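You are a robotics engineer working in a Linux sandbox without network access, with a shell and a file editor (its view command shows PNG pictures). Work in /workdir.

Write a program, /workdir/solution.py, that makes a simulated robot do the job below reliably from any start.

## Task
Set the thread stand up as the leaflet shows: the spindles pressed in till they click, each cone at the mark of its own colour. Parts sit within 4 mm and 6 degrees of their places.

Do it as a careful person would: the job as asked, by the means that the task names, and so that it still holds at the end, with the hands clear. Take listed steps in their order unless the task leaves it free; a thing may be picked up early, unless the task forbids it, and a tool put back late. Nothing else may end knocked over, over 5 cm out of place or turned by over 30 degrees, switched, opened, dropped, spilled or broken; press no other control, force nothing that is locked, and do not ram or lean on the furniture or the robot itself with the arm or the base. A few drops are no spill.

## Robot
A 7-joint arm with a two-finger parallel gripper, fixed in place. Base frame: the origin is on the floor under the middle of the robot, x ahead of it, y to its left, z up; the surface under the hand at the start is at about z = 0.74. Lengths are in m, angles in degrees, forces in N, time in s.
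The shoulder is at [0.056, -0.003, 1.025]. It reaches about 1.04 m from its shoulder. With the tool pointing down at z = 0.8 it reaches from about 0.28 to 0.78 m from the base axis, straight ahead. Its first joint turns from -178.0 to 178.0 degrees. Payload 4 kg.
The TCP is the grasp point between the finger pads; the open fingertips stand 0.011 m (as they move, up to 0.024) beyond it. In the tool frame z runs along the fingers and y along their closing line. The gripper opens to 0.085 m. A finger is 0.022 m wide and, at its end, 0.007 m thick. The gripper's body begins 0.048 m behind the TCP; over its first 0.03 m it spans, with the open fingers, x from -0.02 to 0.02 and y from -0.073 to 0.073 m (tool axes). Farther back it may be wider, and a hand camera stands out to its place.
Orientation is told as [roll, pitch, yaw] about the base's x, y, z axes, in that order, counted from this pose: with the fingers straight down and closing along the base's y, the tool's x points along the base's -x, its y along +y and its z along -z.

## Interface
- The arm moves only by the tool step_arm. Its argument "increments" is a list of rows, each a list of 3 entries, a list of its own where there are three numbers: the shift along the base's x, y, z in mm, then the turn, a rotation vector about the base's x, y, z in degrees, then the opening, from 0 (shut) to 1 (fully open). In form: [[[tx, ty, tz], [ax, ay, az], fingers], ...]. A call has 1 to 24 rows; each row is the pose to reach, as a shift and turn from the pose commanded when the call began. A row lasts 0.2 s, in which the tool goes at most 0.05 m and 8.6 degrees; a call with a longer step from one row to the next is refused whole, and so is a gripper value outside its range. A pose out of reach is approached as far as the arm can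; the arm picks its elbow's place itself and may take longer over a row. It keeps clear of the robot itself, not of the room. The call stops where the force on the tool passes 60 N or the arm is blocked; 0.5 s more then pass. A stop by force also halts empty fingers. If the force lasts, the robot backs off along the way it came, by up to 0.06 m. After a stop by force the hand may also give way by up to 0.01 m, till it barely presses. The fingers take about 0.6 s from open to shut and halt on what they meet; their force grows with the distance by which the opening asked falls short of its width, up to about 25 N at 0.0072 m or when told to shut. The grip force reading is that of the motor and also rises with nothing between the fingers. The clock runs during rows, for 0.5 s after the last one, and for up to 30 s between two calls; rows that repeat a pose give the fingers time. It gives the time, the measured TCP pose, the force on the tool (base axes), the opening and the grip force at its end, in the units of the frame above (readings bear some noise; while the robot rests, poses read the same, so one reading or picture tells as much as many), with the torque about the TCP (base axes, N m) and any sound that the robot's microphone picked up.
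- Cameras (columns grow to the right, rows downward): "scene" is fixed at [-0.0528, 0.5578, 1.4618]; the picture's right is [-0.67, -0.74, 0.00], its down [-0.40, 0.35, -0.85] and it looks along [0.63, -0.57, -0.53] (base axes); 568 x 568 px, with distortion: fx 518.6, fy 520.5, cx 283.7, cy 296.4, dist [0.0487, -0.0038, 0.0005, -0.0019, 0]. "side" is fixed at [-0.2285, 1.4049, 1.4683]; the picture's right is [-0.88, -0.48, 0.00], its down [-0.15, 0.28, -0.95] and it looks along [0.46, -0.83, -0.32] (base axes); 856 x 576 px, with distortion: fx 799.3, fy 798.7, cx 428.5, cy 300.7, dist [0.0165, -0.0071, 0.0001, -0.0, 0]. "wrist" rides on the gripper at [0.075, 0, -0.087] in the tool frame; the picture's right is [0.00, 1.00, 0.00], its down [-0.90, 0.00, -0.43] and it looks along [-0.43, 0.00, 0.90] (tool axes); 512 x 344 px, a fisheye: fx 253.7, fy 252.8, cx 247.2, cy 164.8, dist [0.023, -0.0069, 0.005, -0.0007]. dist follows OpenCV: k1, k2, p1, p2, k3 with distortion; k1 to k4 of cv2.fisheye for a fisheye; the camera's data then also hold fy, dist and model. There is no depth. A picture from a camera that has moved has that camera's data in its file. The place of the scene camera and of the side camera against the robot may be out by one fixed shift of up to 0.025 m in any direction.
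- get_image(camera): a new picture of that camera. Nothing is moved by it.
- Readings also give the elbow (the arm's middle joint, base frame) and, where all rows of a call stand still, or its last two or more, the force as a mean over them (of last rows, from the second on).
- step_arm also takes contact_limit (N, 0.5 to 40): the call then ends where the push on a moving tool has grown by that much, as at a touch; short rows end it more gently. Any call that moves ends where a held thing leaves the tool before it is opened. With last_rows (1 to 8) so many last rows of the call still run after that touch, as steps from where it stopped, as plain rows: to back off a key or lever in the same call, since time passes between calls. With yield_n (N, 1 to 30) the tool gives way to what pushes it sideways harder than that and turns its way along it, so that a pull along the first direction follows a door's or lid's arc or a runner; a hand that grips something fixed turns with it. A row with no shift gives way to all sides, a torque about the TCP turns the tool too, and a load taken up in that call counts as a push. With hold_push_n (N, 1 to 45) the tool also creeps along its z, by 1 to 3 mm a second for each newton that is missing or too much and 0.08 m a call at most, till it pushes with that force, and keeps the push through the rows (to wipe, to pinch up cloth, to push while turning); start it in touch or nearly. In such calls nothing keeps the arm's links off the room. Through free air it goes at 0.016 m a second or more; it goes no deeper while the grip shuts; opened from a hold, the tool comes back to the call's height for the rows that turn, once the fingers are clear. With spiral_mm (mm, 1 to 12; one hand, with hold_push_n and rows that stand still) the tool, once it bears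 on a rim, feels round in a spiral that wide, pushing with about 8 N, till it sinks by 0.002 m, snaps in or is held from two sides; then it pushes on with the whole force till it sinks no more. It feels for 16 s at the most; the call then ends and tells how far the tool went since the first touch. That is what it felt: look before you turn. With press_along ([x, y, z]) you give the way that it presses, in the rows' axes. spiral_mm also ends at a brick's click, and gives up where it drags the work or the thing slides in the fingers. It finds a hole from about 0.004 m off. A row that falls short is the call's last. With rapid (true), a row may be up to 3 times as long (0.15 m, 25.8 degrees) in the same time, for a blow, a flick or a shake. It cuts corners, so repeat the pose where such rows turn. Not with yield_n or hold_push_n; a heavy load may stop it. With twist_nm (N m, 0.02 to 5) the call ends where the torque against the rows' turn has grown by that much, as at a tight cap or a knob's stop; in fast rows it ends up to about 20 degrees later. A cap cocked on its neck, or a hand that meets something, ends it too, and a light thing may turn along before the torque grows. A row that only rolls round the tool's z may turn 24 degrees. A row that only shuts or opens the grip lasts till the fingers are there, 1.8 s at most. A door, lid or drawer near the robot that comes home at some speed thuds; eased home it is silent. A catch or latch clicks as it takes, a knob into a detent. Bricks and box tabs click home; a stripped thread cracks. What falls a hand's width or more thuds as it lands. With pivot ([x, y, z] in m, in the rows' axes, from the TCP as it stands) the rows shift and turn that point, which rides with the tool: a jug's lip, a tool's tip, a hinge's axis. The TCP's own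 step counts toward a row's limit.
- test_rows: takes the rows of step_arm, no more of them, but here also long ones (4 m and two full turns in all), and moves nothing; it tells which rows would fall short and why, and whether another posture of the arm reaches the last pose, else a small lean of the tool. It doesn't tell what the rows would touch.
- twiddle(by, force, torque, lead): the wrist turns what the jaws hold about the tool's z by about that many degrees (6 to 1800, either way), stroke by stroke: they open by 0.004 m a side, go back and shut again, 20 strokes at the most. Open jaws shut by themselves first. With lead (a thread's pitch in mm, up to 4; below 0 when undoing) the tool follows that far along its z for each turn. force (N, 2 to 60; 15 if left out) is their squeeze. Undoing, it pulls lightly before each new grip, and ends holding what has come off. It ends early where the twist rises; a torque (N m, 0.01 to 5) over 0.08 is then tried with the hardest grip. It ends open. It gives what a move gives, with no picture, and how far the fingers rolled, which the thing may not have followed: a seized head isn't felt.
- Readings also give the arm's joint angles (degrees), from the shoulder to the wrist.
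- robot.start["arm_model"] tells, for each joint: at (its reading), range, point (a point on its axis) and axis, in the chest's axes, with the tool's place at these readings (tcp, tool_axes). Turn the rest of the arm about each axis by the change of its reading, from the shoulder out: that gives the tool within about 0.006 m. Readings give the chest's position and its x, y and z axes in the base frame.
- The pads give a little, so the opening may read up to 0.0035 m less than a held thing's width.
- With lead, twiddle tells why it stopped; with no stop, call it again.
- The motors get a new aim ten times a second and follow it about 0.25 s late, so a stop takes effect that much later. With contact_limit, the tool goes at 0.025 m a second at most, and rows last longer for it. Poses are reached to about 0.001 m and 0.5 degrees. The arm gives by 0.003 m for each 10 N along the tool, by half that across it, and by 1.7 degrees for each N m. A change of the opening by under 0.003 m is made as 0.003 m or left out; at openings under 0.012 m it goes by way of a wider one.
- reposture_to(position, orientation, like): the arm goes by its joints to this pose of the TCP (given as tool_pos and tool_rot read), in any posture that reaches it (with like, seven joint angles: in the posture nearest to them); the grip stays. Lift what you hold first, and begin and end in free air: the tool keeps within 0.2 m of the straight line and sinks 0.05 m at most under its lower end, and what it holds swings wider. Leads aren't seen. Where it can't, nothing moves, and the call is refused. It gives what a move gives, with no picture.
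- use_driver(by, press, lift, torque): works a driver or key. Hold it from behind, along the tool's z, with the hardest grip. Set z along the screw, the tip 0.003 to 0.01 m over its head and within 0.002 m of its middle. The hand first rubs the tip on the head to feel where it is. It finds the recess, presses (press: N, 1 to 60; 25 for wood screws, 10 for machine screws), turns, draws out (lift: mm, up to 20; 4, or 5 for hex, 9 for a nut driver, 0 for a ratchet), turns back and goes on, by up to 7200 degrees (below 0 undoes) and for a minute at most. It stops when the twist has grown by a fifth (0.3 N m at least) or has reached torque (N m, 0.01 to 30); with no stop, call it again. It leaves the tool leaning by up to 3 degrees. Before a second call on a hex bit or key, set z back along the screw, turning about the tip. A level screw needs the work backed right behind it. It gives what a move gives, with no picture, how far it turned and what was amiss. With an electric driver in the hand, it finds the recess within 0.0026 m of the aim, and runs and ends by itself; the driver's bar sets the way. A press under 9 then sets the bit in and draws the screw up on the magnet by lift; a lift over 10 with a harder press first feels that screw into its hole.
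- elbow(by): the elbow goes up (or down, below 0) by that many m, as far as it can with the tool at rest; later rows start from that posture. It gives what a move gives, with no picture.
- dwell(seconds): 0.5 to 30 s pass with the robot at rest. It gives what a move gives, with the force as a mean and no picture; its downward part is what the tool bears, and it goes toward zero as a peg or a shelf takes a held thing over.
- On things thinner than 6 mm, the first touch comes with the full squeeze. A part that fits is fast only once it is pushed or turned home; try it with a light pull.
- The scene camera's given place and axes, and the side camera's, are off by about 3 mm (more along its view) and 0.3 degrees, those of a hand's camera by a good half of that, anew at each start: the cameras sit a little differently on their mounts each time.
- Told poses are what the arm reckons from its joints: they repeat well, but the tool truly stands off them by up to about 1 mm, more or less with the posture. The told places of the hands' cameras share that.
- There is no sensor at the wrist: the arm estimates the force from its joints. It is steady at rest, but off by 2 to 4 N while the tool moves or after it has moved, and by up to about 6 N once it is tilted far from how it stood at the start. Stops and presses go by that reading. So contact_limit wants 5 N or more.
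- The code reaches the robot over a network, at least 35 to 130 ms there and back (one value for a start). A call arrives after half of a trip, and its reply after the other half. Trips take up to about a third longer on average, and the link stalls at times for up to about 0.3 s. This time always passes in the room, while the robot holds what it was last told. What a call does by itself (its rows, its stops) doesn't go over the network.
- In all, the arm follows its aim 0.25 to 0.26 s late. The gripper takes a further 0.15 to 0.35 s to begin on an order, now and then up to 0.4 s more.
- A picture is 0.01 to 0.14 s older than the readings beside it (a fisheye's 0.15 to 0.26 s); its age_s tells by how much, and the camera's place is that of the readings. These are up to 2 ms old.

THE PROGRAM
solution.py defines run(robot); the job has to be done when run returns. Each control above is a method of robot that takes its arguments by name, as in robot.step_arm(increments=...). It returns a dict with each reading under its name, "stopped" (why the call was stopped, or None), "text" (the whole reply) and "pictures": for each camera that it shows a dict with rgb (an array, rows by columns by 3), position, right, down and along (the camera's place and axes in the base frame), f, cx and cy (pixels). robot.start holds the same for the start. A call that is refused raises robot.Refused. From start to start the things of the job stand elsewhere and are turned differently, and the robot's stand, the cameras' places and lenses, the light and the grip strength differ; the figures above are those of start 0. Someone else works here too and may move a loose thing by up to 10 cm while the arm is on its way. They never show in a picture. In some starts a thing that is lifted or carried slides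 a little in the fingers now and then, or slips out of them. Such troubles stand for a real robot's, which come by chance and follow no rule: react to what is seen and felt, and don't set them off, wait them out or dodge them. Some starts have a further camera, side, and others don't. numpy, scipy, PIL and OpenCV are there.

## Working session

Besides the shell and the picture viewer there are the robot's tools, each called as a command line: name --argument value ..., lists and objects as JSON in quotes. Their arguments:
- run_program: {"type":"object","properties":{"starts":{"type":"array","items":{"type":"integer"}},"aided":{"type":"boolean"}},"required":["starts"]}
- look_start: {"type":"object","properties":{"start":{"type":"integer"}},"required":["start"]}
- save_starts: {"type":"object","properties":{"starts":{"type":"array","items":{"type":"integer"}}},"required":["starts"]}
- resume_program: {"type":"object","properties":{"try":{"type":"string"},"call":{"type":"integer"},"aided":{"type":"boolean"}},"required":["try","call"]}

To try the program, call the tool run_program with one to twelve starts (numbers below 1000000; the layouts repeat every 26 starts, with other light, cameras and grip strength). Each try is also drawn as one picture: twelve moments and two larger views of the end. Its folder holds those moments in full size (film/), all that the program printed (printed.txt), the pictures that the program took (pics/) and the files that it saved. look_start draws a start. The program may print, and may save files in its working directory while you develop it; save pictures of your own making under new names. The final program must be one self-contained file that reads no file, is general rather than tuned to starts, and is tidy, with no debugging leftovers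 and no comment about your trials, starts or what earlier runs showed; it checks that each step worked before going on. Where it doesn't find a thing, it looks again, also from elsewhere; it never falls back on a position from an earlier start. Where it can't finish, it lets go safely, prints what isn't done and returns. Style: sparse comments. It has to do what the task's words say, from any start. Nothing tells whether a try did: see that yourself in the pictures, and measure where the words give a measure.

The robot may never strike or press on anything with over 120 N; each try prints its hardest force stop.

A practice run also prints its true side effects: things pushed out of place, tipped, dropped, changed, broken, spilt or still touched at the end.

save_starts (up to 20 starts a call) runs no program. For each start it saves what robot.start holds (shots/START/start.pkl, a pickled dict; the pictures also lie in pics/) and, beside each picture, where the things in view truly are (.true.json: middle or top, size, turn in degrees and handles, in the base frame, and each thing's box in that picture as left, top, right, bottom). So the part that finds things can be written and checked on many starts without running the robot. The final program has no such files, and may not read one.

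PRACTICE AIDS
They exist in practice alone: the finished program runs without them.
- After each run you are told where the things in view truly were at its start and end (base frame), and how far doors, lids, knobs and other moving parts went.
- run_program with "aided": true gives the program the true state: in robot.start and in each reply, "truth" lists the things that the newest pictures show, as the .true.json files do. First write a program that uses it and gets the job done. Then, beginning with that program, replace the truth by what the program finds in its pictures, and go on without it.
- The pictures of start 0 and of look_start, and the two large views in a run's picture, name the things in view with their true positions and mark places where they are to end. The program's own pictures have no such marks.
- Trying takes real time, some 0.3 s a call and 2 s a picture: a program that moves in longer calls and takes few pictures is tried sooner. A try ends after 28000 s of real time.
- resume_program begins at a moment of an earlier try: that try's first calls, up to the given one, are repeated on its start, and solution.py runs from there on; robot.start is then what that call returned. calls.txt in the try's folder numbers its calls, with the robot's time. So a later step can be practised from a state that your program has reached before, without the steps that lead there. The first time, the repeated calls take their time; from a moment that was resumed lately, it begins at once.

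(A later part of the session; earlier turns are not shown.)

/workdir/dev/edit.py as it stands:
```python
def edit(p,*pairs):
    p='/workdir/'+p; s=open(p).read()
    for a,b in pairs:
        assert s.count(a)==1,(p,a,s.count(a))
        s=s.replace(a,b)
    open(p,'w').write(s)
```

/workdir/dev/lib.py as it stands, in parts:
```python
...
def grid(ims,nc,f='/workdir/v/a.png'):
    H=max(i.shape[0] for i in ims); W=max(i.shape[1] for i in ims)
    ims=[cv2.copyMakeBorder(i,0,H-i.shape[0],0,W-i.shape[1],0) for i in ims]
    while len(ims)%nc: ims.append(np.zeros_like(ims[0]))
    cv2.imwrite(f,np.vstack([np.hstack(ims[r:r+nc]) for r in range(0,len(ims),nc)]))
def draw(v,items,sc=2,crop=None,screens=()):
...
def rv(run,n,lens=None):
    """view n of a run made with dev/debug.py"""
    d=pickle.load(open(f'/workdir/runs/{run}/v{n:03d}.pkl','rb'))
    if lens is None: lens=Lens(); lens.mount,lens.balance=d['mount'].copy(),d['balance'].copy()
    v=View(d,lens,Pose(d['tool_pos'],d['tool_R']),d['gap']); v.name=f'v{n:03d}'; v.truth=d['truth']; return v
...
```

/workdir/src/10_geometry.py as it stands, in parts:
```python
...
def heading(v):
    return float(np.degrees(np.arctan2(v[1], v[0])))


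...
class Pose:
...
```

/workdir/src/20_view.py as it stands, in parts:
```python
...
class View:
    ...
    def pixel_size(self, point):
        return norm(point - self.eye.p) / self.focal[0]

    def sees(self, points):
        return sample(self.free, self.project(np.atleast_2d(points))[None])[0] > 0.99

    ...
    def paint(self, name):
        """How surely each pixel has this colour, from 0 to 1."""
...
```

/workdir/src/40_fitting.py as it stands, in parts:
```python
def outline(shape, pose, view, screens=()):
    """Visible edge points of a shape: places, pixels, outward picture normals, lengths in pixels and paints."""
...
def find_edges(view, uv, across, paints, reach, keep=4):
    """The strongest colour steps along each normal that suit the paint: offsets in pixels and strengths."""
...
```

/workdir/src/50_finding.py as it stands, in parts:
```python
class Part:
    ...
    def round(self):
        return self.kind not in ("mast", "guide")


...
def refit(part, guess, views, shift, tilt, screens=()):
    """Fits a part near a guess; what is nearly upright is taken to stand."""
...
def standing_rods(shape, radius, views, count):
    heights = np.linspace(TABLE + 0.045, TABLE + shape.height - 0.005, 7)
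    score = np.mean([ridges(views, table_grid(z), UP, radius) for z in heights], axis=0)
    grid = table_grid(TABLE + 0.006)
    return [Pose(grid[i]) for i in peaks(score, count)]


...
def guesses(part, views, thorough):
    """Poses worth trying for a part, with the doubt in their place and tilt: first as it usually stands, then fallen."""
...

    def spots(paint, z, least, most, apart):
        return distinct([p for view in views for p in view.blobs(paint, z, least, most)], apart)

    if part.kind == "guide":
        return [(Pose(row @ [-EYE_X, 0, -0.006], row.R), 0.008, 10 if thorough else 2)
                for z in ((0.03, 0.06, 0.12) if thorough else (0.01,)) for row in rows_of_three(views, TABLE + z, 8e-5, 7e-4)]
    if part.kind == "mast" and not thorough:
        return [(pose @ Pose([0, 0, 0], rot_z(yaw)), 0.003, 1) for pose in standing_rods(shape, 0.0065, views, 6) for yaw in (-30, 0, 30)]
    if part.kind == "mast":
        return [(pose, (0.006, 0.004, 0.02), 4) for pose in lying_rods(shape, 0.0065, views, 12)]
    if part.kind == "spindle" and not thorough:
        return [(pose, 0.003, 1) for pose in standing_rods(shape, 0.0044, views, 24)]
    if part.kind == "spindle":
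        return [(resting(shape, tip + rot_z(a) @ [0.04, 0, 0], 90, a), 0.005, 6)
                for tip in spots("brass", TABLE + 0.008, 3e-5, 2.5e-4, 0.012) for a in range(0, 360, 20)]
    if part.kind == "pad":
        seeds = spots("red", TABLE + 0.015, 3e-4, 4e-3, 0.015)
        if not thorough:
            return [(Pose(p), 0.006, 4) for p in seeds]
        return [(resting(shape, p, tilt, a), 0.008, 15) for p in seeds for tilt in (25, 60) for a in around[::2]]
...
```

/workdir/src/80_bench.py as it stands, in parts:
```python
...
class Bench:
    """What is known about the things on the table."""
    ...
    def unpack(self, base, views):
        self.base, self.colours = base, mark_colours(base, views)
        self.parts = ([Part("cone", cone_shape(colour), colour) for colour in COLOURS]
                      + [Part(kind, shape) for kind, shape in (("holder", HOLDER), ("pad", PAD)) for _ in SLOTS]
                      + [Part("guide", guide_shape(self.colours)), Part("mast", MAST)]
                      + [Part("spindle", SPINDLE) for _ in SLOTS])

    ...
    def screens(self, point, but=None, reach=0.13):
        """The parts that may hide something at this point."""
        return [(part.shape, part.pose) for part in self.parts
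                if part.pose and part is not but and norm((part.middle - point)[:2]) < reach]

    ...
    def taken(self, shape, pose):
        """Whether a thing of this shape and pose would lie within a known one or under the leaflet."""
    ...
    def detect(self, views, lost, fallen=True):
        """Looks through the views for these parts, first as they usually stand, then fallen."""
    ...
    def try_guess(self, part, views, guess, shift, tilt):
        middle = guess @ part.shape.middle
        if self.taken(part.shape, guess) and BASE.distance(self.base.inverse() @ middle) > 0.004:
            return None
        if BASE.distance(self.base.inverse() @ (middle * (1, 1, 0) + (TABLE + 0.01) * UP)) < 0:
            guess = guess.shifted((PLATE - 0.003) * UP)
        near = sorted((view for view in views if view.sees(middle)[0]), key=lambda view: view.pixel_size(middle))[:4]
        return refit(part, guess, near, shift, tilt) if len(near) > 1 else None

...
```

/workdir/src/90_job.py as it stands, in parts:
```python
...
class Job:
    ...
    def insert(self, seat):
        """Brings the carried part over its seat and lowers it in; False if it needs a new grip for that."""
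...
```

```bash
cd /workdir && cat src/85_hand.py src/90_job.py
```

```text
def aimed_at(point, yaw, lean, distance):
    R = tool_rotation(yaw, lean)
    return Pose(point - distance * R[:, 2], R)


class Hand:
    """The arm with what it carries, moving clear of the things on the bench."""

    def __init__(self, robot, bench):
        self.arm, self.bench = Arm(robot), bench
        self.part = self.grasp = self.held = self.grip_gap = None

    def balls(self):
        balls = hand_balls(round(self.arm.gap, 3))
        if not self.part:
            return balls
        skin = self.held @ self.part.shape.skin
        return np.vstack([balls, np.column_stack([skin, np.full(len(skin), 0.003)])])

    def room(self, tool):
        return clearance(self.balls(), [tool], self.bench.things())

    def load(self):
        return [(self.part.shape, self.arm.tool @ self.held)] if self.part else []

    def persist(self, move):
        """Makes a move; if it is stopped for a lost grip that turns out to hold, goes on."""
        for _ in range(4):
            if move():
                return True
            if not self.part or "left the tool" not in self.arm.stopped:
                break
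            self.arm.move(self.arm.aim)
            self.look()
        return False

    def move(self, goal, **options):
        return self.persist(lambda: self.arm.move(goal, **options))

    def lower(self, height, force=6):
        """Goes straight down until something is felt; tells how far short it ended."""
        for _ in range(2):
            self.move(self.arm.aim.at_height(height), contact_limit=force)
            if self.arm.tool.p[2] - height < 0.0045:
                break
        return self.arm.tool.p[2] - height

    def go(self, goal, joints=None):
        """Takes a clear way to a pose in free air; tells whether it got there."""
        arm = self.arm
        joints = posture([goal], arm.joints)[1] if joints is None else joints
        if joints is None or self.room(goal) < 0.003:
            return False
        path = route(arm.aim, arm.joints, goal, joints, self.balls(), self.bench.things())
        return path is not None and all(self.leg(*stop) for stop in path)

    def leg(self, goal, joints):
        """One stretch of a way, straight in the joints; a long one is taken in halves."""
        arm = self.arm
        span = np.abs(joints - arm.joints).max()
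        if span < 20 and norm(goal.p - arm.aim.p) < 0.09:
            return self.move(goal, step=0.025)
        if span < 70 and self.persist(lambda: arm.swing(goal, joints)):
            return True
        if span < 70 and arm.stopped:
            return False
        if span < 12:
            return self.move(goal, step=0.025)
        halfway = (arm.joints + joints) / 2
        return self.leg(tool_at(halfway), halfway) and self.leg(goal, joints)

    def look(self):
        """Takes a picture, and checks in it how a carried part sits in the fingers."""
        view = self.arm.look()
        if self.part and not self.see_load(view):
            part, self.part = self.part, None
            part.hint = (self.arm.tool @ self.held) @ part.shape.middle
            self.arm.fingers(GRIPS[part.kind].opening)
            raise Setback(f"the {part.name} slipped from the fingers")
        return view

    def see_load(self, view):
        if self.arm.gap < 0.004:
            return False
        point, closing = self.grasp.height * UP, view.tool.R @ EY

        def fit_from(held, doubt):
            pose = view.tool @ held
            axes = np.column_stack([np.cross(closing, pose.axis), closing, pose.axis])
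            return Fit(self.part.shape, pose, [view], (0.0008 * doubt, 0.0004, 0.004 * doubt), (0.4, 2.5 * doubt, 0.01), axes, pose @ point)

        fit = fit_from(self.grasp.held, 1)
        if fit.support < 0.3:
            pivot = self.grasp.held @ point
            swung = [Pose(pivot, rot_y(a)) @ self.grasp.held.shifted(-pivot) for a in range(-60, 61, 15)]
            other = max((fit_from(held, 3) for held in swung + [self.held]), key=lambda fit: fit.support)
            if other.support > max(0.25, fit.support + 0.1):
                fit, self.grasp = other, self.grasp._replace(held=view.tool.inverse() @ other.pose)
        if fit.support > 0.15:
            self.held = view.tool.inverse() @ fit.pose
        return fit.support > 0.15 or (self.part.kind != "pad" and abs(self.arm.gap - self.grip_gap) < 0.003)

    def peek(self, tool):
        """A picture from beside a tool pose, to give depth to the one taken from the pose itself."""
        side, back = tool.R @ EY, -rot_z(azimuth(tool.p)) @ EX
        for (z, x), way in itertools.product(((0.025, 0), (0, 0), (0.025, 0.04)), (1, -1)):
            goal = tool.shifted(way * 0.04 * side + z * UP + x * back)
            if self.room(goal) > 0.012 and self.go(goal):
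                return [self.look()]
        return []

    def take(self, part, grasp):
        """Shuts the fingers on a part that stands between them; felt only gets a light squeeze."""
        grip, point = GRIPS[part.kind], grasp.height * UP
        for opening in (grip.width + 0.008, grip.width) if part.kind == "pad" else (0,):
            self.arm.fingers(opening)
        if not 0.7 * grip.width < self.arm.gap < 1.3 * grip.width:
            self.arm.fingers(grip.opening)
            raise Setback(f"the fingers missed the {part.name}")
        seen = self.arm.tool.inverse() @ (grasp.pose @ point)
        self.held = grasp.held.shifted((seen - grasp.held @ point) * (1, 0, 1))
        self.part, self.grasp, self.grip_gap, part.pose = part, grasp._replace(held=self.held), self.arm.gap, None

    def release(self, rise=0.0):
        """Lets go and draws straight up."""
        part, self.part = self.part, None
        part.pose = self.arm.tool @ self.held
        self.arm.fingers(GRIPS[part.kind].opening)
        self.arm.move(self.arm.aim.shifted(headroom(part.shape, part.pose, self.arm.tool, rise) * UP), step=0.02)

    def withdraw(self):
        """Draws straight up into free air."""
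        if self.arm.tool.p[2] < TABLE + 0.32:
            goals = [self.arm.aim.shifted(rise * UP) for rise in (0.04, 0.07, 0.11)]
            self.arm.move(next((goal for goal in goals if self.room(goal) > 0.015), goals[-1]), step=0.02)

    def press(self, point, forces):
        """Presses straight down on a point with the shut fingertips, with one force after the other till it clicks."""
        arm = self.arm
        tools = [aimed_at(point, azimuth(point) + turned, 0, fingertip(0) + 0.03) for turned in (25, 70, 115, -25)]
        tool = min(tools, key=lambda tool: posture([tool, tool.shifted(-0.04 * UP)], arm.joints)[0])
        if not self.go(tool):
            raise Setback("there is no way to press from above")
        arm.fingers(0)
        self.lower(tool.p[2] - 0.032)
        for force in forces:
            if not arm.clicked:
                arm.move(arm.aim, rest=8, hold_push_n=force)
        arm.move(tool.shifted(0.01 * UP))
        arm.fingers(0.04)


HOVER = 0.025


class Job:
    def __init__(self, robot):
        self.bench = Bench()
        self.hand = Hand(robot, self.bench)
        self.arm, self.hitches = self.hand.arm, (Setback, robot.Refused)

    def lost(self):
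        return [part for part in self.bench.parts if not part.pose and part is not self.hand.part]

    def look_from(self, tools):
        return [self.hand.look() for tool in tools if self.hand.go(tool)]

    def survey(self, radius):
        """Pictures of the whole table from above."""
        if not self.bench.base and self.arm.tool.p[2] < TABLE + 0.32:
            self.arm.move(self.arm.aim.at_height(TABLE + 0.34))
        bearings = sorted((-62, -42, -22, 0, 20, 40), reverse=azimuth(self.arm.tool.p) > -10)
        return self.look_from([Pose(SHOULDER + rot_z(b) @ [radius, 0, 0], tool_rotation(b + 15, 12)).at_height(TABLE + 0.33)
                               for b in bearings])

    def look_over(self, place):
        """Nearer pictures of one patch of the table."""
        point, views = np.array([*place[:2], TABLE]), []
        distances = (0.34,) if any(part.kind == "mast" for part in self.lost()) else (0.21, 0.27, 0.34)
        for aside, lean in ((-0.06, 15), (0, 0), (0.06, 15)):
            spot = point + rot_z(azimuth(point)) @ [0, aside, 0]
            tools = (aimed_at(spot, azimuth(point) + 20, lean + more, d) for d in distances for more in (0, 15, 30))
            if any(self.hand.go(tool) for tool in tools):
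                views.append(self.hand.look())
        return views

    def find_stand(self):
        """Finds the stand, wherever it is now, and gives the pictures taken for that."""
        views, bench = [], self.bench
        for radius in (0.46, 0.36, 0.54):
            views += self.survey(radius)
            if views and not bench.base:
                self.arm.lens.whiten(views)
            if bench.base and bench.track_base(views, self.hand.load()):
                return views
            base = find_base(views, self.hand.load())
            if base and not bench.base:
                bench.unpack(base, views)
            if base:
                bench.move_base(base)
                return views
        raise Setback("the stand is nowhere to be seen")

    def calibrate(self, views):
        """Finds the camera's true seat on the hand from how the stand looks in these views."""
        fit = Fit(BASE, self.bench.base, views, (0.004, 0.004, 0.0005), (0.1, 0.1, 1), lens=self.arm.lens, rounds=4)
        self.bench.move_base(Pose([*fit.pose.p[:2], TABLE], rot_z(fit.pose.yaw)))
        for view in views:
            view.refresh()

    def get_bearings(self):
        bench = self.bench
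        self.arm.fingers(FULL_GAP)
        views = self.find_stand()
        self.calibrate(views)
        bench.leaflet = find_leaflet(bench.base, views)
        bench.detect(views, self.lost(), fallen=False)
        hole = bench.base @ (PLATE * UP)
        stances = (20, 0, 0.16), (20, 35, 0.1), (20, 0, 0.08), (95, 10, 0.08), (170, -25, 0.09), (170, 0, 0.15)
        near = self.look_from([aimed_at(hole, azimuth(hole) + turned, lean, distance) for turned, lean, distance in stances])
        self.calibrate(views + near)
        for part in bench.parts:
            part.pose = None
        bench.detect(views + near[:1], self.lost())
        for part in self.lost():
            with contextlib.suppress(Setback):
                self.search(part)
        bench.note_racks()

    def search(self, part):
        """Looks for a lost part or its like: where it was last, then over the whole table, then patch by patch."""
        if part.pose:
            return
        self.arm.fingers(FULL_GAP)
        patches = [np.array([x, y]) for y in np.arange(-0.55, 0.5, 0.2) for x in (0.42, 0.68)]
        if part.hint is not None:
            patches = [part.hint, None] + sorted(patches, key=lambda patch: norm(patch - part.hint[:2]))
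        for place in patches + [None]:
            views = self.find_stand() if place is None else self.look_over(place)
            self.bench.detect(views, self.lost())
            if part.pose:
                return
            if place is not None and place is part.hint:
                self.bench.voids.append((part.name, place))
        raise Setback(f"the {part.name} is nowhere to be seen")

    def plan_grasp(self, part, seat, rise):
        """A grasp that leads straight to the seat or, failing that, to a spot where the part can be taken anew."""
        bench, things = self.bench, self.bench.things(but=part)
        grasp = (choose_grasp(part, rise, things, lambda held: placement(part, held, bench.home(seat), stroke(seat) + HOVER, things)[0])
                 or choose_grasp(part, rise, things, lambda held: parking(part, held, bench.base, things)[0]))
        if not grasp:
            bench.forget(part)
            raise Setback(f"the {part.name} cannot be gripped where it is")
        return grasp

    def sight(self, part, grasp, views, shift, tilt):
        """Measures a part again; gives the grasp moved along with it."""
        before = part.pose
        fit = self.bench.track(part, before, views, shift, tilt)
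        if not part.pose or (fit.by_view[-1] < 0.08 and fit.lengths[-1] > 60):
            part.pose = None
            raise Setback(f"the {part.name} is not where it was seen")
        return grasp._replace(pose=part.pose @ before.inverse() @ grasp.pose)

    def pick(self, part, seat):
        hand, arm = self.hand, self.arm
        arm.fingers(GRIPS[part.kind].opening)
        rise = self.bench.entry(seat).p[2] + HOVER - part.pose.p[2] if self.bench.in_line(part, seat) else 0
        for _ in range(4):
            planned = self.plan_grasp(part, seat, rise)
            tool = planned.pose @ planned.held.inverse()
            lift = headroom(part.shape, planned.pose, tool, rise) * UP
            views = hand.peek(tool.shifted(lift))
            if not hand.go(tool.shifted(lift), posture([tool.shifted(lift), tool], arm.joints)[1]):
                part.shunned.append(tool)
                raise Setback(f"there is no way to the {part.name}")
            views.append(hand.look())
            grasp = self.sight(part, planned, views, 0.004, 3 if part.pose.tilt < 10 else 6)
            change = planned.pose.inverse() @ grasp.pose
            if norm(change @ part.shape.middle - part.shape.middle) < 0.006 and norm(rotvec(change.R)) < 0.1:
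                break
        tool = grasp.pose @ grasp.held.inverse()
        hand.move(tool.shifted(lift))
        part.shunned.append(tool)
        if hand.lower(tool.p[2], 8) > 0.004:
            raise Setback(f"the way down to the {part.name} is blocked")
        grasp = self.sight(part, grasp, views + [hand.look()], 0.0015, 1.5)
        tool = grasp.pose @ grasp.held.inverse()
        if norm((tool.p - arm.tool.p)[:2]) > 0.0012:
            hand.move(arm.aim.shifted((tool.p - arm.tool.p) * (1, 1, 0)))
        hand.take(part, grasp)
        hand.move(arm.aim.shifted(lift), step=0.015)
        hand.look()
        part.shunned.pop()

    def park(self):
        """Sets the carried part down on the bare table."""
        hand, part, things = self.hand, self.hand.part, self.bench.things()
        _, pose = parking(part, hand.held, self.bench.base, things)
        if not pose:
            raise Setback(f"there is no room to set the {part.name} down")
        _, (spin, drop) = placement(part, hand.held, pose, 0, things)
        tool = tool_for(hand.held, pose.shifted(drop * UP), spin)
        if not hand.go(tool.shifted(0.04 * UP), posture([tool.shifted(0.04 * UP), tool], self.arm.joints)[1]):
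            raise Setback(f"there is no way to set the {part.name} down")
        hand.look()
        tool = tool_for(hand.held, pose.shifted(drop * UP), spin)
        hand.move(tool.shifted(0.02 * UP))
        hand.lower(tool.p[2] - 0.002)
        hand.release()

    def sight_seat(self, seat, views):
        """Measures the stand, and the mast if the guide is to go on it; tells whether they were where expected."""
        bench = self.bench
        if not bench.track_base(views, self.hand.load()):
            self.find_stand()
            return False
        if seat.kind == "guide":
            bench.true_up(post_seat(seat), bench.mounted[post_seat(seat)], views, self.hand.load())
        return True

    def insert(self, seat):
        """Brings the carried part over its seat and lowers it in; False if it needs a new grip for that."""
        hand, arm, bench, depth = self.hand, self.arm, self.bench, stroke(seat)

        def tool(height):
            return tool_for(hand.held, bench.entry(seat).shifted(height * UP), spin)

        for _ in range(5):
            _, way = placement(hand.part, hand.held, bench.home(seat), depth + HOVER, bench.things())
            if not way:
                return False
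            (spin, drop), views = way, []
            if not hand.go(tool(HOVER), posture([tool(HOVER), tool(drop - depth)], arm.joints)[1]):
                raise Setback(f"there is no way to the place of the {bench.describe(seat)}")
            for height in (0.006, 0.004):
                views.append(hand.look())
                if not self.sight_seat(seat, views) or norm(rotvec(tool(0).R @ arm.tool.R.T)) > 0.12:
                    break
                hand.move(tool(height), step=0.01)
            else:
                if self.sink(seat, tool(drop - depth).p[2]):
                    return True
                hand.move(arm.aim.at_height(tool(HOVER).p[2]), step=0.015)
        raise Setback(f"the {bench.describe(seat)} does not go in")

    def sink(self, seat, height):
        """Lowers a part from the mouth of its seat, feeling for the way in if it bears on the rim."""
        hand, arm = self.hand, self.arm
        if seat.kind == "pad":
            before = hand.held
            hand.lower(arm.aim.p[2] - 0.013)
            hand.look()
            if norm(hand.held.p - before.p) > 0.004 or angle(hand.held.axis, before.axis) > 10:
                return False
            return hand.lower(height) < 0.01
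        arm.clicked = False
        if hand.lower(height - 0.002) > 0.007:
            arm.feel_down(10, 4)
            if hand.lower(height - 0.002) > 0.007 and not arm.clicked:
                return False
        if seat.kind == "spindle" and not arm.clicked:
            arm.move(arm.aim.shifted(-0.008 * UP), contact_limit=20)
        return True

    def measure(self, part, seat):
        """Looks how a part that was let go sits in its seat."""
        bench, left = self.bench, part.pose
        views = [self.hand.look()] + self.hand.peek(self.arm.aim)
        bench.track_base(views)
        bench.track(part, Pose(bench.home(seat).p, align(left.axis, UP) @ left.R), views, 0.002, 2)
        if not part.pose:
            bench.track(part, left, views, 0.008, 8)
        if bench.seated(part, seat) and seat.kind not in ("cone", "guide"):
            post = bench.mounted.get(post_seat(seat), part)
            bench.true_up(post_seat(seat), post, views, bench.screens(post.pose.p, but=post))

    def mount(self, part, seat):
        hand, arm, bench = self.hand, self.arm, self.bench
        arm.clicked = False
        if not bench.seated(part, seat):
            self.pick(part, seat)
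            if not self.insert(seat):
                self.park()
                return
            hand.release(stroke(seat) + HOVER)
            self.measure(part, seat)
        if bench.in_line(part, seat):
            top = part.pose @ (part.shape.height * UP)
            if part.kind == "spindle" and not arm.clicked:
                hand.press(top, (20, 32, 45))
                self.measure(part, seat)
                if not arm.clicked and part.tries < 3:
                    raise Setback(f"the {bench.describe(seat)} did not click")
            elif part.kind == "guide" and not bench.seated(part, seat):
                hand.press(top, (12,))
                self.measure(part, seat)
        if not bench.seated(part, seat):
            raise Setback(f"the {bench.describe(seat)} does not sit right")
        bench.mounted[seat] = part

    def open_seats(self):
        return [seat for seat in SEATS if seat not in self.bench.mounted]

    def mount_next(self, kind):
        """Mounts the part of this kind that promises least trouble."""
        bench = self.bench
        if self.hand.part:
            self.park()
        for part in self.lost():
            if part.kind == kind:
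                self.search(part)
        pairs = [(part, seat) for seat in self.open_seats() if seat.kind == kind for part in bench.suited(seat)]
        part, seat = min(pairs, key=lambda pair: (not bench.in_line(*pair), pair[0].tries, round(norm(pair[0].pose.p - bench.base.p), 3),
                                                  -norm(pair[0].pose.p - bench.home(pair[1]).p)))
        part.tries += 1
        self.mount(part, seat)

    def inspect(self):
        """Looks at the finished stand from the front, and reopens the seats whose parts are not in them."""
        bench = self.bench
        self.arm.fingers(FULL_GAP)
        spots = [bench.base @ [0, y, 0.15] for y in (-0.06, 0.06, 0)]
        views = self.look_from([aimed_at(spot, azimuth(spot) + 15, 35, 0.24) for spot in spots])
        bench.track_base(views)
        for seat in SEATS:
            if views and seat.kind in ("cone", "mast", "guide"):
                part = bench.mounted.pop(seat)
                bench.track(part, part.pose, views, 0.002, 2)
                if bench.seated(part, seat):
                    bench.mounted[seat] = part

    def assemble(self):
        """Takes the leaflet's steps in order, trying each again after a setback."""
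        self.get_bearings()
        spare = collections.Counter({kind: 14 for kind in LEVELS})
        while self.open_seats():
            kind = self.open_seats()[0].kind
            spare[kind] -= 1
            try:
                self.mount_next(kind)
            except self.hitches as hitch:
                if spare[kind] <= 0:
                    raise
                print(f"Trying again: {hitch}.")
                self.hand.withdraw()
            if not self.open_seats():
                self.inspect()
            if spare[kind] < 0:
                return

    def let_go(self):
        """Sets down what is still carried and takes the hand clear."""
        with contextlib.suppress(*self.hitches):
            self.hand.withdraw()
            if self.hand.part:
                self.park()
        if self.hand.part:
            self.hand.lower(TABLE + 0.02)
            self.hand.release()
        self.hand.withdraw()


def run(robot):
    job = Job(robot)
    try:
        job.assemble()
    except job.hitches as hitch:
        print(f"Giving up: {hitch}.")
    job.let_go()
    undone = [job.bench.describe(seat) for seat in job.open_seats()]
    print("Not done: " + ", ".join(undone) + "." if undone else "The thread stand is set up.")
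```

```bash
cd /workdir && cat dev/debug.py dev/t18.py dev/lib.py dev/brief.sh dev/show.py dev/build.sh dev/edit.py
```

```text
# ---- debug wrapper ----
import pickle, sys, time, traceback
_NAMES={'spool spindle':'spindle','felt pad':'pad','cone holder':'holder','guide mast':'mast','thread guide':'guide','pink thread cone':'pink cone','teal thread cone':'teal cone','yellow thread cone':'yellow cone'}
class _D: truth=[]; n=0; calls=0; job=None; clock=0; log=None; short=[]
def _f(v,k=1000,d=1): return ','.join(f'{x*k:.{d}f}' for x in np.atleast_1d(v))
def _log(*a): print(*a,file=_D.log)
def _mid(part,pose): return pose@(np.array([-0.0285,0,0.012]) if part.kind=='guide' else part.shape.middle)
def _err(part,pose):
    if pose is None: return 'None'
    T=[t for t in _D.truth if _NAMES.get(t['name'])==part.name]; m=_mid(part,pose)
    s=f'at {_f(m)} tilt {pose.tilt:.1f}'+(f' yaw {pose.yaw:.1f}' if not part.round else '')+(f' head {heading(pose.axis):.0f}' if pose.tilt>10 else '')
    if not T: return s
    t=min(T,key=lambda t:norm(np.array(t['centre'])-m))
    return s+f" ERR {_f(m-t['centre'])} truetilt {t.get('tilt')}"+(f" trueyaw {t['yaw']+90}" if not part.round else '')
def _wrap(cls,name,after=None,before=None):
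    old=getattr(cls,name)
    def new(self,*a,**k):
        if before: before(self,*a,**k)
        r=old(self,*a,**k)
        if after: after(self,r,*a,**k)
        return r
    setattr(cls,name,new)
class _Robot:
    def __init__(s,r): s.r=r; s.start=r.start; s.Refused=r.Refused
    def __getattr__(s,n):
        f=getattr(s.r,n)
        def call(**k):
            _D.calls+=1
            try: L=f(**k)
            except s.r.Refused as e: _log('      REFUSED',n,str(e)[:200]); raise
            if n=='get_image':
                T=L.get('truth') or []; _D.truth=[t for t in (T['things'] if isinstance(T,dict) else T) if 'centre' in t]
            else:
                _D.clock=L['clock']; o={a:b for a,b in k.items() if a not in('increments','position','orientation','like')}
                ex={a:b for a,b in L.items() if a in('heard','the tool went since the first touch') or 'out of reach' in a}
                _log(f"      #{_D.calls} t{L['clock']:.0f} {n[:4]} {_f(L['tool_pos'])} r {_f(L['tool_rot'],1,0)} F {_f(L['ft_force'],1,0)} gap {L['finger_gap']*1e3:.1f}",o or '',ex or '',(L['stopped'] or '')[:70],('dq '+_f(np.abs(np.array(L['joint angles'])-k['like']).max(),1,0)) if 'like' in k else '')
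            return L
        return call
def _pp(p): return None if p is None else (p.p,p.R)
def _saw(arm,v):
    _D.n+=1; J=_D.job; B=J.bench; H=J.hand
    d=dict(v.shot); d.update(tool_pos=v.tool.p,tool_R=v.tool.R,gap=v.gap,truth=_D.truth,mount=arm.lens.mount.copy(),balance=arm.lens.balance,J=arm.joints,base=_pp(B.base),leaflet=_pp(B.leaflet),
        parts=[(p.kind,p.colour,_pp(p.pose)) for p in B.parts],mounted={tuple(s):B.parts.index(p) for s,p in B.mounted.items()},held=H.part and (B.parts.index(H.part),_pp(H.held),_pp(H.grasp.held),H.grasp.height))
    pickle.dump(d,open(f'v{_D.n:03d}.pkl','wb')); _log(f'    pic v{_D.n:03d} #{_D.calls}')
_wrap(Arm,'look',_saw)
_wrap(Bench,'track',lambda s,f,part,*a:_log('  track',part.name,f'proof {f.proof:.2f} by',_f(f.by_view,1,2),'len',_f(f.lengths,1,0),_err(part,f.pose),'' if part.pose else 'LOST'))
_wrap(Bench,'track_base',lambda s,r,*a:_log('  base',r,_f(s.base.p[:2]),f'{s.base.yaw:.2f}',f'sup {_D.fit.support:.2f} len',_f(_D.fit.lengths,1,0)))
_wrap(Bench,'true_up',lambda s,r,seat,post,*a:_log('  trueup',f'sup {_D.fit.support:.2f}',_err(post,post.pose),'top',_f(post.pose@(post.shape.height*UP))))
_wrap(Fit,'__init__',lambda s,*a,**k:setattr(_D,'fit',s))
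_wrap(Bench,'detect',lambda s,r,views,lost,fallen=True:fallen and [_log('  detect',p.name,_err(p,p.pose)) for p in lost])
_wrap(Hand,'see_load',lambda s,r,v:_log('  load',r,f'sup {_D.fit.support:.2f}','foot moved',_f(s.held.p-s.grasp.held.p),_err(s.part,v.tool@s.held),'foot',_f((v.tool@s.held).p)))
_wrap(Hand,'go',lambda s,r,goal,*a:r or _log('  go failed',_f(goal.p),f'room {s.room(goal)*1e3:.0f}'))
_wrap(Job,'calibrate',lambda s,r,v:_log('calib',len(v),_f(s.arm.lens.mount),'base',_f(s.bench.base.p[:2]),f'{s.bench.base.yaw:.2f} sup {_D.fit.support:.2f}',s.bench.leaflet and _f(s.bench.leaflet.p)))
_wrap(Job,'plan_grasp',lambda s,g,part,*a:_log(' plan',part.name,'lean',g.lean,'h',g.height,_err(part,part.pose)))
_wrap(Job,'mount',lambda s,r,part,seat:_log(' done',seat,seat in s.bench.mounted,'clicked',s.arm.clicked),lambda s,part,seat:_log('== mount',part.name,tuple(seat),'try',part.tries,'t',_D.clock,'call',_D.calls))
_wrap(Job,'sink',lambda s,r,seat,h:_log(' sink',r,f'short {(s.arm.tool.p[2]-h)*1e3:.1f}'),lambda s,seat,h:_log(' sink from entry',_f(s.bench.entry(seat).p)))
for _n in ('park','search','inspect','let_go'): _wrap(Job,_n,None,lambda s,*a,_n=_n:(_log('==',_n,*[p.name for p in a],'call',_D.calls),_D.short.append(_n) if _n in('park','search') else 0))
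_wrap(Hand,'press',None,lambda s,*a:(_log(' press'),_D.short.append('press')))
_wrap(Arm,'feel_down',None,lambda s,*a:_D.short.append('spiral'))
_wrap(Job,'__init__',lambda s,*a:setattr(_D,'job',s))
Setback.__init__=lambda s,m:(Exception.__init__(s,m),_log('!! SETBACK',m,'call',_D.calls))[0]
_run=run
def run(robot):
    _D.log=open('log.txt','w',buffering=1); t0=time.process_time()
    try: _run(_Robot(robot))
    except Exception: traceback.print_exc(file=_D.log); print(traceback.format_exc()[-600:])
    print('t',_D.clock,'pics',_D.n,'cpu',round(time.process_time()-t0),dict(collections.Counter(_D.short)))
# replay the first detection of a run
from lib import *
def err(p,T):
    if not p.pose: return 'NONE'
    m=p.pose@(np.array([-.0285,0,.012]) if p.kind=='guide' else p.shape.middle)
    c=[t for t in T if NAMES.get(t['name'])==p.kind]
    return f"{min(norm(m-t['centre']) for t in c)*1e3:.0f}" if c else '?'
for run in sys.argv[1:]:
    last=rv(run,13); V=[rv(run,n,last.lens) for n in range(1,8)]; T=[t for v in V for t in v.truth]
    B=Bench(); B.unpack(Pose(*last.shot['base']),V); B.leaflet=Pose(*last.shot['leaflet']); t0=time.time()
    old=B.credible; P={}
    def cred(part,fit,least):
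        r=old(part,fit,least)
        if r: P.setdefault(part.kind,[]).append(round(fit.proof,2))
        return r
    B.credible=cred
    B.detect(V,B.parts); print(run,[(p.kind[:2],err(p,T)) for p in B.parts],round(time.time()-t0)); print('   ',{k:[float(x) for x in v] for k,v in P.items()})
import glob,pickle,sys,os,time
for _f in sorted(glob.glob('/workdir/src/*.py')): exec(compile(open(_f).read(),_f,'exec'))
np.set_printoptions(precision=2,suppress=True,linewidth=170)
def rpy(r): return Rotation.from_euler('xyz',r,degrees=True).as_matrix()@TOOL_DOWN
def loadv(f,lens):
    p=pickle.load(open(f,'rb')); v=View(p,lens,Pose(p['tool_pos'],rpy(p['tool_rot'])),p.get('gap',0.085)); v.name=os.path.basename(f)[:-4]; v.truth=[t for t in (p.get('truth') or []) if 'centre' in t]; return v
def startv(i,lens):
    s=pickle.load(open(f'/workdir/shots/{i}/start.pkl','rb')); return View(s['pictures']['wrist'],lens,Pose(s['tool_pos'],rpy(s['tool_rot'])),s['finger_gap'])
def img(v,sc=1): 
    return cv2.resize(np.clip(v.rgb/v.level*170,0,255).astype(np.uint8)[...,::-1].copy(),None,fx=sc,fy=sc,interpolation=cv2.INTER_CUBIC)
def grid(ims,nc,f='/workdir/v/a.png'):
    H=max(i.shape[0] for i in ims); W=max(i.shape[1] for i in ims)
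    ims=[cv2.copyMakeBorder(i,0,H-i.shape[0],0,W-i.shape[1],0) for i in ims]
    while len(ims)%nc: ims.append(np.zeros_like(ims[0]))
    cv2.imwrite(f,np.vstack([np.hstack(ims[r:r+nc]) for r in range(0,len(ims),nc)]))
def draw(v,items,sc=2,crop=None,screens=()):
    im=img(v,sc); U=[]
    for sh,po in items:
        P,uv,ac,ln,pa=outline(sh,po,v,screens); U.append(uv)
        for q,p in zip(uv,pa): cv2.circle(im,tuple(np.round(((q+0.5)*sc-0.5)*16).astype(int)),12,(255,0,0) if p=='crease' else (0,255,0),-1,cv2.LINE_AA,4)
    if crop:
        U=np.vstack(U); c=((U.min(0)+U.max(0))/2*sc).astype(int) if len(U) else np.array([256,172])*sc; w,h=crop
        x=int(np.clip(c[0]-w//2,0,im.shape[1]-w)); y=int(np.clip(c[1]-h//2,0,im.shape[0]-h)); im=im[y:y+h,x:x+w].copy()
    cv2.putText(im,getattr(v,'name',''),(3,14),0,0.5,(0,0,255),1)
    return im
def lens_for(st):
    L=Lens(); d=pickle.load(open('/workdir/dev/lens.pk','rb'))[st]; L.mount,L.balance=d[0].copy(),d[1].copy(); return L,Pose(*d[2])
NAMES={'spool spindle':'spindle','felt pad':'pad','cone holder':'holder','guide mast':'mast','thread guide':'guide','pink thread cone':'cone','teal thread cone':'cone','yellow thread cone':'cone'}
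HEIGHT=dict(spindle=.094,pad=.006,holder=.045,mast=.25,guide=.024,cone=.108)
def tpose(t):
    k=NAMES[t['name']]; R=rot_z(t.get('yaw',0)+90); p=np.array(t['centre'],float)-[0,0,HEIGHT[k]/2]
    if k=='guide': p=p+R@[0.0285,0,0]
    return Pose(p,R)
STARTS=(0,1,2,3,4,5,9,14)
KINDS=['spindle']*3+['pad']*3+['holder']*3+['cone']*3+['mast','guide']
def grasp_cases(kind,sts=STARTS,tags='abc'):
    for st in sts:
        L,b=lens_for(st)
        for f in sorted(glob.glob(f'/workdir/runs/007_start{st}/??_?c.pkl')):
            n=int(os.path.basename(f)[:2])
            if KINDS[n]!=kind: continue
            V=[loadv(f[:-5]+t+'.pkl',L) for t in tags]; c=loadv(f,L); 
            T=[t for t in c.truth if NAMES.get(t['name'])==kind]
            if not T: continue
            t=min(T,key=lambda t:norm(np.array(t['centre'])[:2]-c.tool.p[:2]))
            if t.get('tilt',0)>3: continue
            for v in V: v.name=f'{st}/'+v.name
            yield [t['name'].split()[0] if kind=='cone' else 'pink',tpose(t),V,L]
_S={'base':BASE,'spindle':SPINDLE,'pad':PAD,'holder':HOLDER,'mast':MAST,'guide':guide_shape(COLOURS),**{c:cone_shape(c) for c in COLOURS}}
def make(kind,col='pink'): return _S[col if kind=='cone' else kind]
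def _P(x): return None if x is None else Pose(*x)
def rv(run,n,lens=None):
    """view n of a run made with dev/debug.py"""
    d=pickle.load(open(f'/workdir/runs/{run}/v{n:03d}.pkl','rb'))
    if lens is None: lens=Lens(); lens.mount,lens.balance=d['mount'].copy(),d['balance'].copy()
    v=View(d,lens,Pose(d['tool_pos'],d['tool_R']),d['gap']); v.name=f'v{n:03d}'; v.truth=d['truth']; return v
def bench_of(v):
    d=v.shot; B=Bench(); B.base,B.leaflet,B.colours=_P(d['base']),_P(d['leaflet']),COLOURS
    for k,c,p in d['parts']: P=Part(k,make(k,c),c); P.pose=_P(p); B.parts.append(P)
    B.mounted={Seat(*s):B.parts[i] for s,i in d['mounted'].items()}; return B
def items_of(v):
    B=bench_of(v); it=B.things(); h=v.shot['held']
    if h: it.append((B.parts[h[0]].shape,v.tool@_P(h[1])))
    return it
#!/bin/sh
# brief.sh run from to : log without plain moves
sed -n "${2:-1},${3:-99999}p" /workdir/runs/$1/log.txt | grep -v -E "^ +pic|^  base True" | grep -v -E "^ +#[0-9]+ .*gap [0-9.]+ *(dq [0-9])? *$" | sed -E 's/stopped in row [0-9]+: the force on the tool changed.*/TOUCH/; s/\{.contact_limit.: ([0-9]+)\}/cl\1/; s/^ +/ /; s/truetilt/tt/; s/foot moved/fm/; s/ len [0-9,]+//' | cut -c1-150
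# show.py run scale ncols n1 n2 ... ; n<0: without overlay
from lib import *
run,sc,nc=sys.argv[1],float(sys.argv[2]),int(sys.argv[3]); ims=[]
for n in map(int,sys.argv[4:]):
    v=rv(run,abs(n)); ims.append(draw(v,items_of(v) if n>0 else [],sc))
grid(ims,nc)
#!/bin/sh
cd /workdir
if [ "$1" = final ]; then cat src/*.py > solution.py; else cat src/*.py dev/debug.py > solution.py; fi
python3 -c "import ast;ast.parse(open('solution.py').read())" && wc -l solution.py
def edit(p,*pairs):
    p='/workdir/'+p; s=open(p).read()
    for a,b in pairs:
        assert s.count(a)==1,(p,a,s.count(a))
        s=s.replace(a,b)
    open(p,'w').write(s)
```

```bash
cd /workdir && cat > /tmp/e.py <<'EOF'
import sys; sys.path.insert(0,'/workdir/dev')
from edit import edit
edit('src/80_bench.py',
 ("return refit(part, guess, near, shift, tilt) if len(near) > 1 else None","return refit(part, guess, near, shift, tilt, self.screens(middle)) if len(near) > 1 else None"))
edit('src/50_finding.py',
 ("standing_rods(shape, 0.0044, views, 24)","standing_rods(shape, 0.0044, views, 70)"),
 ("standing_rods(shape, 0.0065, views, 6)","standing_rods(shape, 0.0065, views, 12)"))
edit('src/90_job.py',
 ("""        if part.hint is not None:
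            patches = [part.hint, None]""","""        if part.hint is None:
            part.hint = next((other.middle for other in self.bench.parts if other.kind == part.kind and other.pose), None)
        if part.hint is not None:
            patches = [part.hint, None]"""))
EOF
python3 /tmp/e.py && cd dev && python3 t18.py 008_start9 008_start1
```

```text
008_start9 [('co', 'NONE'), ('co', '2'), ('co', '2'), ('ho', '4'), ('ho', '2'), ('ho', '1'), ('pa', '2'), ('pa', '3'), ('pa', '1'), ('gu', '1'), ('ma', '1'), ('sp', '1'), ('sp', '1'), ('sp', '1')] 24
    {'cone': [0.41, 0.36], 'holder': [0.79, 0.58, 0.44], 'pad': [0.44, 0.4, 0.37], 'guide': [0.53], 'mast': [0.5], 'spindle': [0.37, 0.31, 0.27]}
008_start1 [('co', '2'), ('co', '1'), ('co', '1'), ('ho', '2'), ('ho', '2'), ('ho', '1'), ('pa', '1'), ('pa', '1'), ('pa', '2'), ('gu', '1'), ('ma', '0'), ('sp', '2'), ('sp', '2'), ('sp', '0')] 19
    {'cone': [0.32, 0.57, 0.49], 'holder': [0.79, 0.72, 0.67], 'pad': [0.57, 0.54, 0.53], 'guide': [0.51], 'mast': [0.44], 'spindle': [0.33, 0.33, 0.33]}
```

```bash
cd /workdir/dev && cat > t19.py <<'EOF'
from lib import *
run='008_start9'
last=rv(run,13); V=[rv(run,n,last.lens) for n in range(1,8)]; T=[t for v in V for t in v.truth]
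print([t for t in T if 'yellow thread' in t['name']][0])
B=Bench(); B.unpack(Pose(*last.shot['base']),V); B.leaflet=Pose(*last.shot['leaflet'])
B.detect(V,B.parts[1:3])
part=B.parts[0]
res=[]
for g in guesses(part,V,True):
    f=B.try_guess(part,V,*g)
    if f: res.append(f)
res.sort(key=lambda f:-f.proof)
for f in res[:6]: print(round(f.proof,2),f.by_view,f.lengths,f.pose@part.shape.middle*1e3,round(f.pose.tilt),round(heading(f.pose.axis)),B.taken(part.shape,f.pose))
f=res[0]; m=f.pose@part.shape.middle
near=sorted((v for v in V if v.sees(m)[0]), key=lambda v: v.pixel_size(m))[:4]
grid([draw(v,[(part.shape,f.pose)],3,crop=(500,400),screens=B.screens(m)) for v in near],2)
EOF
python3 t19.py
```

```text
{'name': 'yellow thread cone', 'centre': [0.764, 0.274, 0.769], 'size': [0.054, 0.054, 0.108], 'yaw': 55.0, 'tilt': 96, 'foot_top_z': [0.73, 0.807]}
0.21 [0.18 0.2  0.34 0.09] [129.77 208.08 196.43 110.5 ] [763.63 275.92 767.6 ] 97 161 False
0.21 [0.16 0.2  0.34 0.09] [132.65 209.51 191.27 112.62] [763.69 276.05 767.52] 96 162 False
0.19 [0.17 0.32 0.18 0.12] [104.57 188.5  216.16 104.51] [765.28 274.29 769.15] 100 159 False
0.15 [0.16 0.13 0.09 0.19] [148.69 178.24 172.7  123.33] [769.69 276.61 766.7 ] 74 -33 False
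0.14 [0.05 0.16 0.16 0.13] [150.26 173.22 176.42 106.54] [767.85 271.22 771.66] 67 -17 False
0.14 [0.03 0.16 0.16 0.11] [116.62 173.08 170.11 106.63] [770.52 274.09 768.03] 78 -9 False
```

View /workdir/v/a.png

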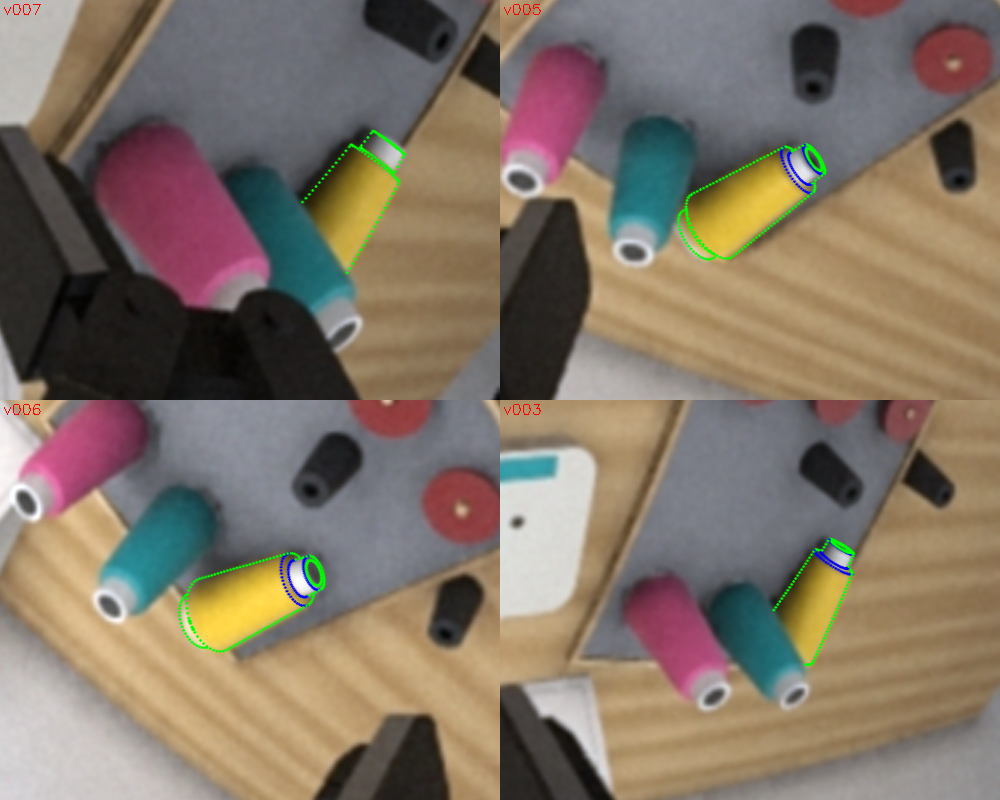

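```bash
cd /workdir/dev && cat >> t19.py <<'EOF'
ims=[]
for v in near:
    P,uv,ac,ln,pa=outline(part.shape,f.pose,v,B.screens(m))
    at,st=find_edges(v,uv,ac,pa,4)
    ag=(st*np.exp(-0.5*(at/ (1.3*0.52))**2)).max(1)
    sc=6; im=img(v,sc); pm=cv2.resize((v.paint('yellow')*255).astype(np.uint8),None,fx=sc,fy=sc,interpolation=cv2.INTER_NEAREST); pm=cv2.cvtColor(pm,cv2.COLOR_GRAY2BGR)
    for q,a,t,s,n in zip(uv,ag,at,st,ac):
        c=tuple(np.round((q+.5)*sc-.5).astype(int)); cv2.circle(im,c,2,(0,int(255*a),int(255*(1-a))),-1)
        e=tuple(np.round((q+n*t[0]+.5)*sc-.5).astype(int)); cv2.circle(pm,e,2,(0,int(255*s[0]),int(255*(1-s[0]))),-1); cv2.circle(pm,c,1,(255,0,0),-1)
    c=((uv.min(0)+uv.max(0))/2*sc).astype(int); w=200
    ims+= [im[c[1]-w:c[1]+w,c[0]-w:c[0]+w],pm[c[1]-w:c[1]+w,c[0]-w:c[0]+w]]
grid(ims,4)
EOF
python3 t19.py >/dev/null
```

```text
(no output)
```

View /workdir/v/a.png

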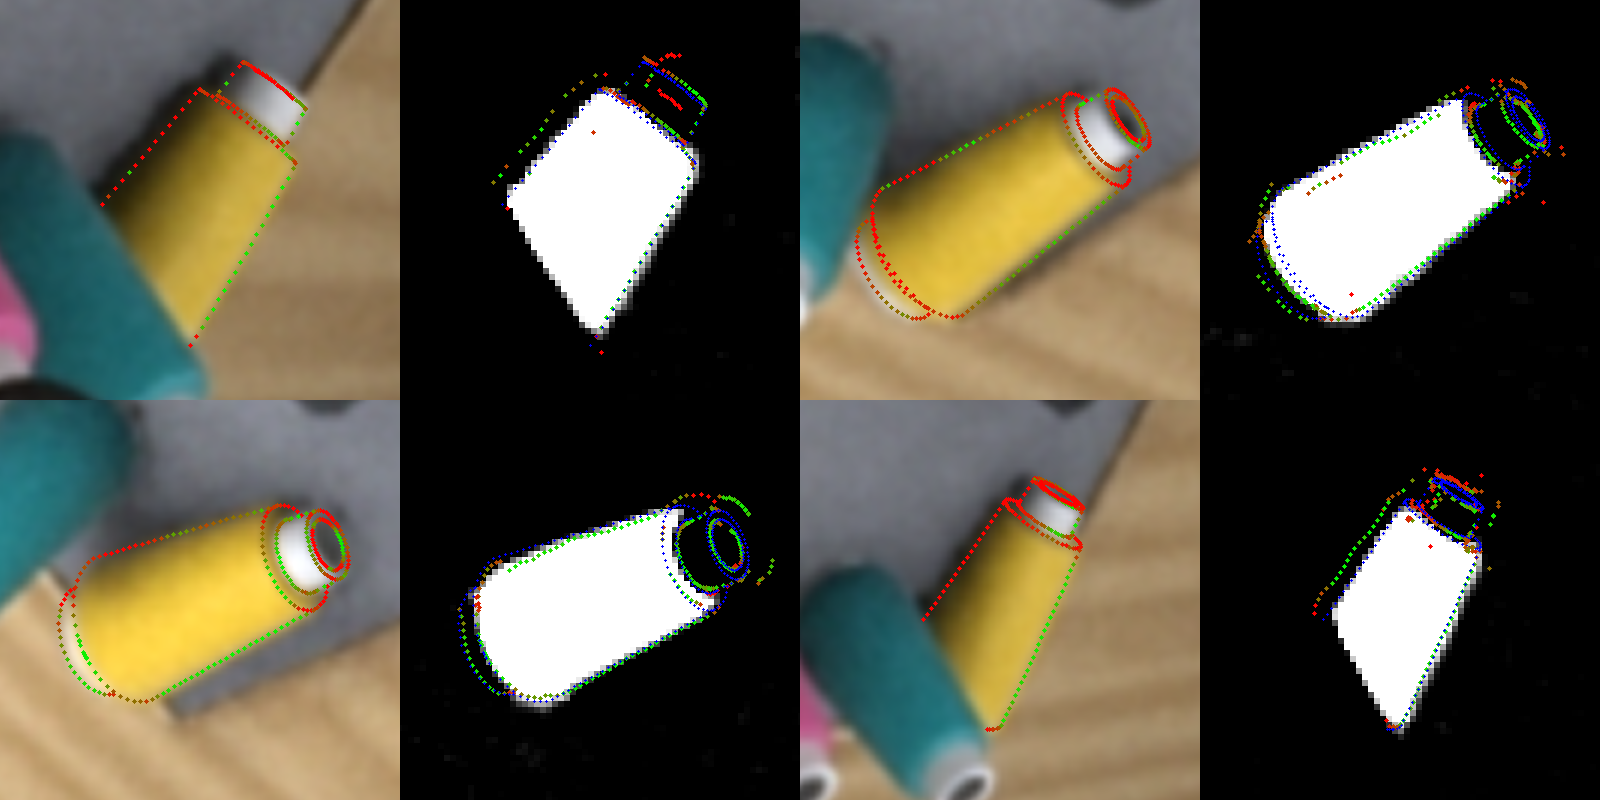

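```bash
cd /workdir/dev && cat t12.py; sed -n 1,30p t10.py
```

```text
from lib import *
rng=np.random.default_rng(1); ims=[]
for kind in ('spindle','pad','holder','cone','mast','guide'):
    E0=[];E1=[];S0=[];S1=[];D=[];Tl=[];S2=[]
    for col,g,V,L in grasp_cases(kind):
        P=Part(kind,make(kind,col),col); mid=P.shape.middle if kind!='guide' else np.array([-.0285,0,.012])
        g0=Pose(g.p+rng.normal(size=3)*[.003,.003,.002],turn(rng.normal(size=3)*.02)@g.R)
        f=refit(P,g0,V[:1],.006,3); f=refit(P,f.pose,V[:2],.003,3); f=refit(P,f.pose,V,.002,3)
        E0.append(np.r_[(f.pose@mid-g@mid)*1e3,f.pose.tilt]); S0.append(f.by_view)
        st,n=V[0].name.split('/'); c=V[2]
        held=c.tool.inverse()@f.pose
        ax=unit(held.axis*[1,0,1]); R=np.column_stack([np.cross(EY,ax),EY,ax]); 
        if kind=='guide' and R[:,0]@held.R[:,0]<0: R=R@rot_z(180)
        grip={'spindle':.08,'pad':.003,'holder':.025,'cone':.062,'mast':.225,'guide':.012}[kind]
        gp=(held@[0,0,grip])*[1,0,1]; held=Pose(gp-R@[0,0,grip],R)
        for tag in 'def':
            try: v=loadv(f'/workdir/runs/007_start{st}/{n[:-1]}{tag}.pkl',L)
            except: break
            T=[t for t in v.truth if NAMES.get(t['name'])==kind and norm(t['centre']-v.tool@held@mid)<0.02]
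            guess=v.tool@held
            h=Fit(P.shape,guess,[v],(.0015,.0005,.004) if kind!='pad' else (.002,.0007,.001),(.4,3,.01 if kind!='guide' else .5),guess.R,guess@[0,0,grip])
            if not T: S2.append(h.support); break
            E1.append(np.r_[guess.R.T@(h.pose@mid-T[0]['centre'])*1e3,guess.R.T@(guess@mid-T[0]['centre'])*1e3]); S1.append(h.support); D.append(np.r_[guess.R.T@(h.pose.p-guess.p)*1e3,np.degrees(guess.R.T@rotvec(h.pose.R@guess.R.T))[1]])
            if tag=='e' and st in('2','3') and len([i for i in ims if i[0]==kind])<2: v.name=st+v.name; ims.append((kind,draw(v,[(P.shape,h.pose)],2,(300,560))))
    E0,E1,D=map(np.array,(E0,E1,D))
    print(kind,'pre',E0.mean(0),E0.std(0),'views min',np.min(S0,0),'\n  hand',E1.mean(0),E1.std(0),'sup',np.percentile(S1,[0,10,50]),'absent',np.max(S2+[0]).round(2),'\n  foot shift',D.mean(0),D.std(0),np.abs(D).max(0))
grid([i[1] for i in ims],6)
from lib import *
for st in STARTS:
    L0,b=lens_for(st); L=Lens()
    V=[loadv(f'/workdir/runs/007_start{st}/sv{i}.pkl',L) for i in range(5)]; L.whiten(V); t0=time.time()
    base=find_base(V); f=Fit(BASE,base,V,(.003,.003,.0005),(.1,.1,1),lens=L); print('==',st,L.balance,L0.balance,round(f.support,2),(L.mount-L0.mount)[:3]*1e3)
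    for v in V: v.refresh()
    C=[loadv(f'/workdir/runs/007_start{st}/00_0{i}.pkl',L) for i in 'ab']
    T=[t for v in V for t in v.truth if t['name'] in NAMES]
    for kind,VV in (('mast',V),('spindle',V),('spindle',C),('spindle',V+C)):
        P=Part(kind,make(kind)); R=[]; TT=[t for t in T if NAMES[t['name']]==kind]
        for g,s,t in guesses(P,VV,0):
            f=refit(P,g,VV,s,t); c=f.pose@P.shape.middle; e=min(norm(c-t['centre']) for t in TT); R.append((f.proof,e,c,f.pose.tilt))
        R.sort(key=lambda r:-r[0]); K=[]
        for r in R:
            if all(norm(r[2]-k[2])>0.02 for k in K): K.append(r)
        print(f' {kind[:4]}',' '.join(f'{r[0]:.2f}/{r[1]*1e3:.0f}'+(f't{r[3]:.0f}' if r[3]>5 else '') for r in K[:4 if kind=='spindle' else 2]),end=' |')
    print()
```

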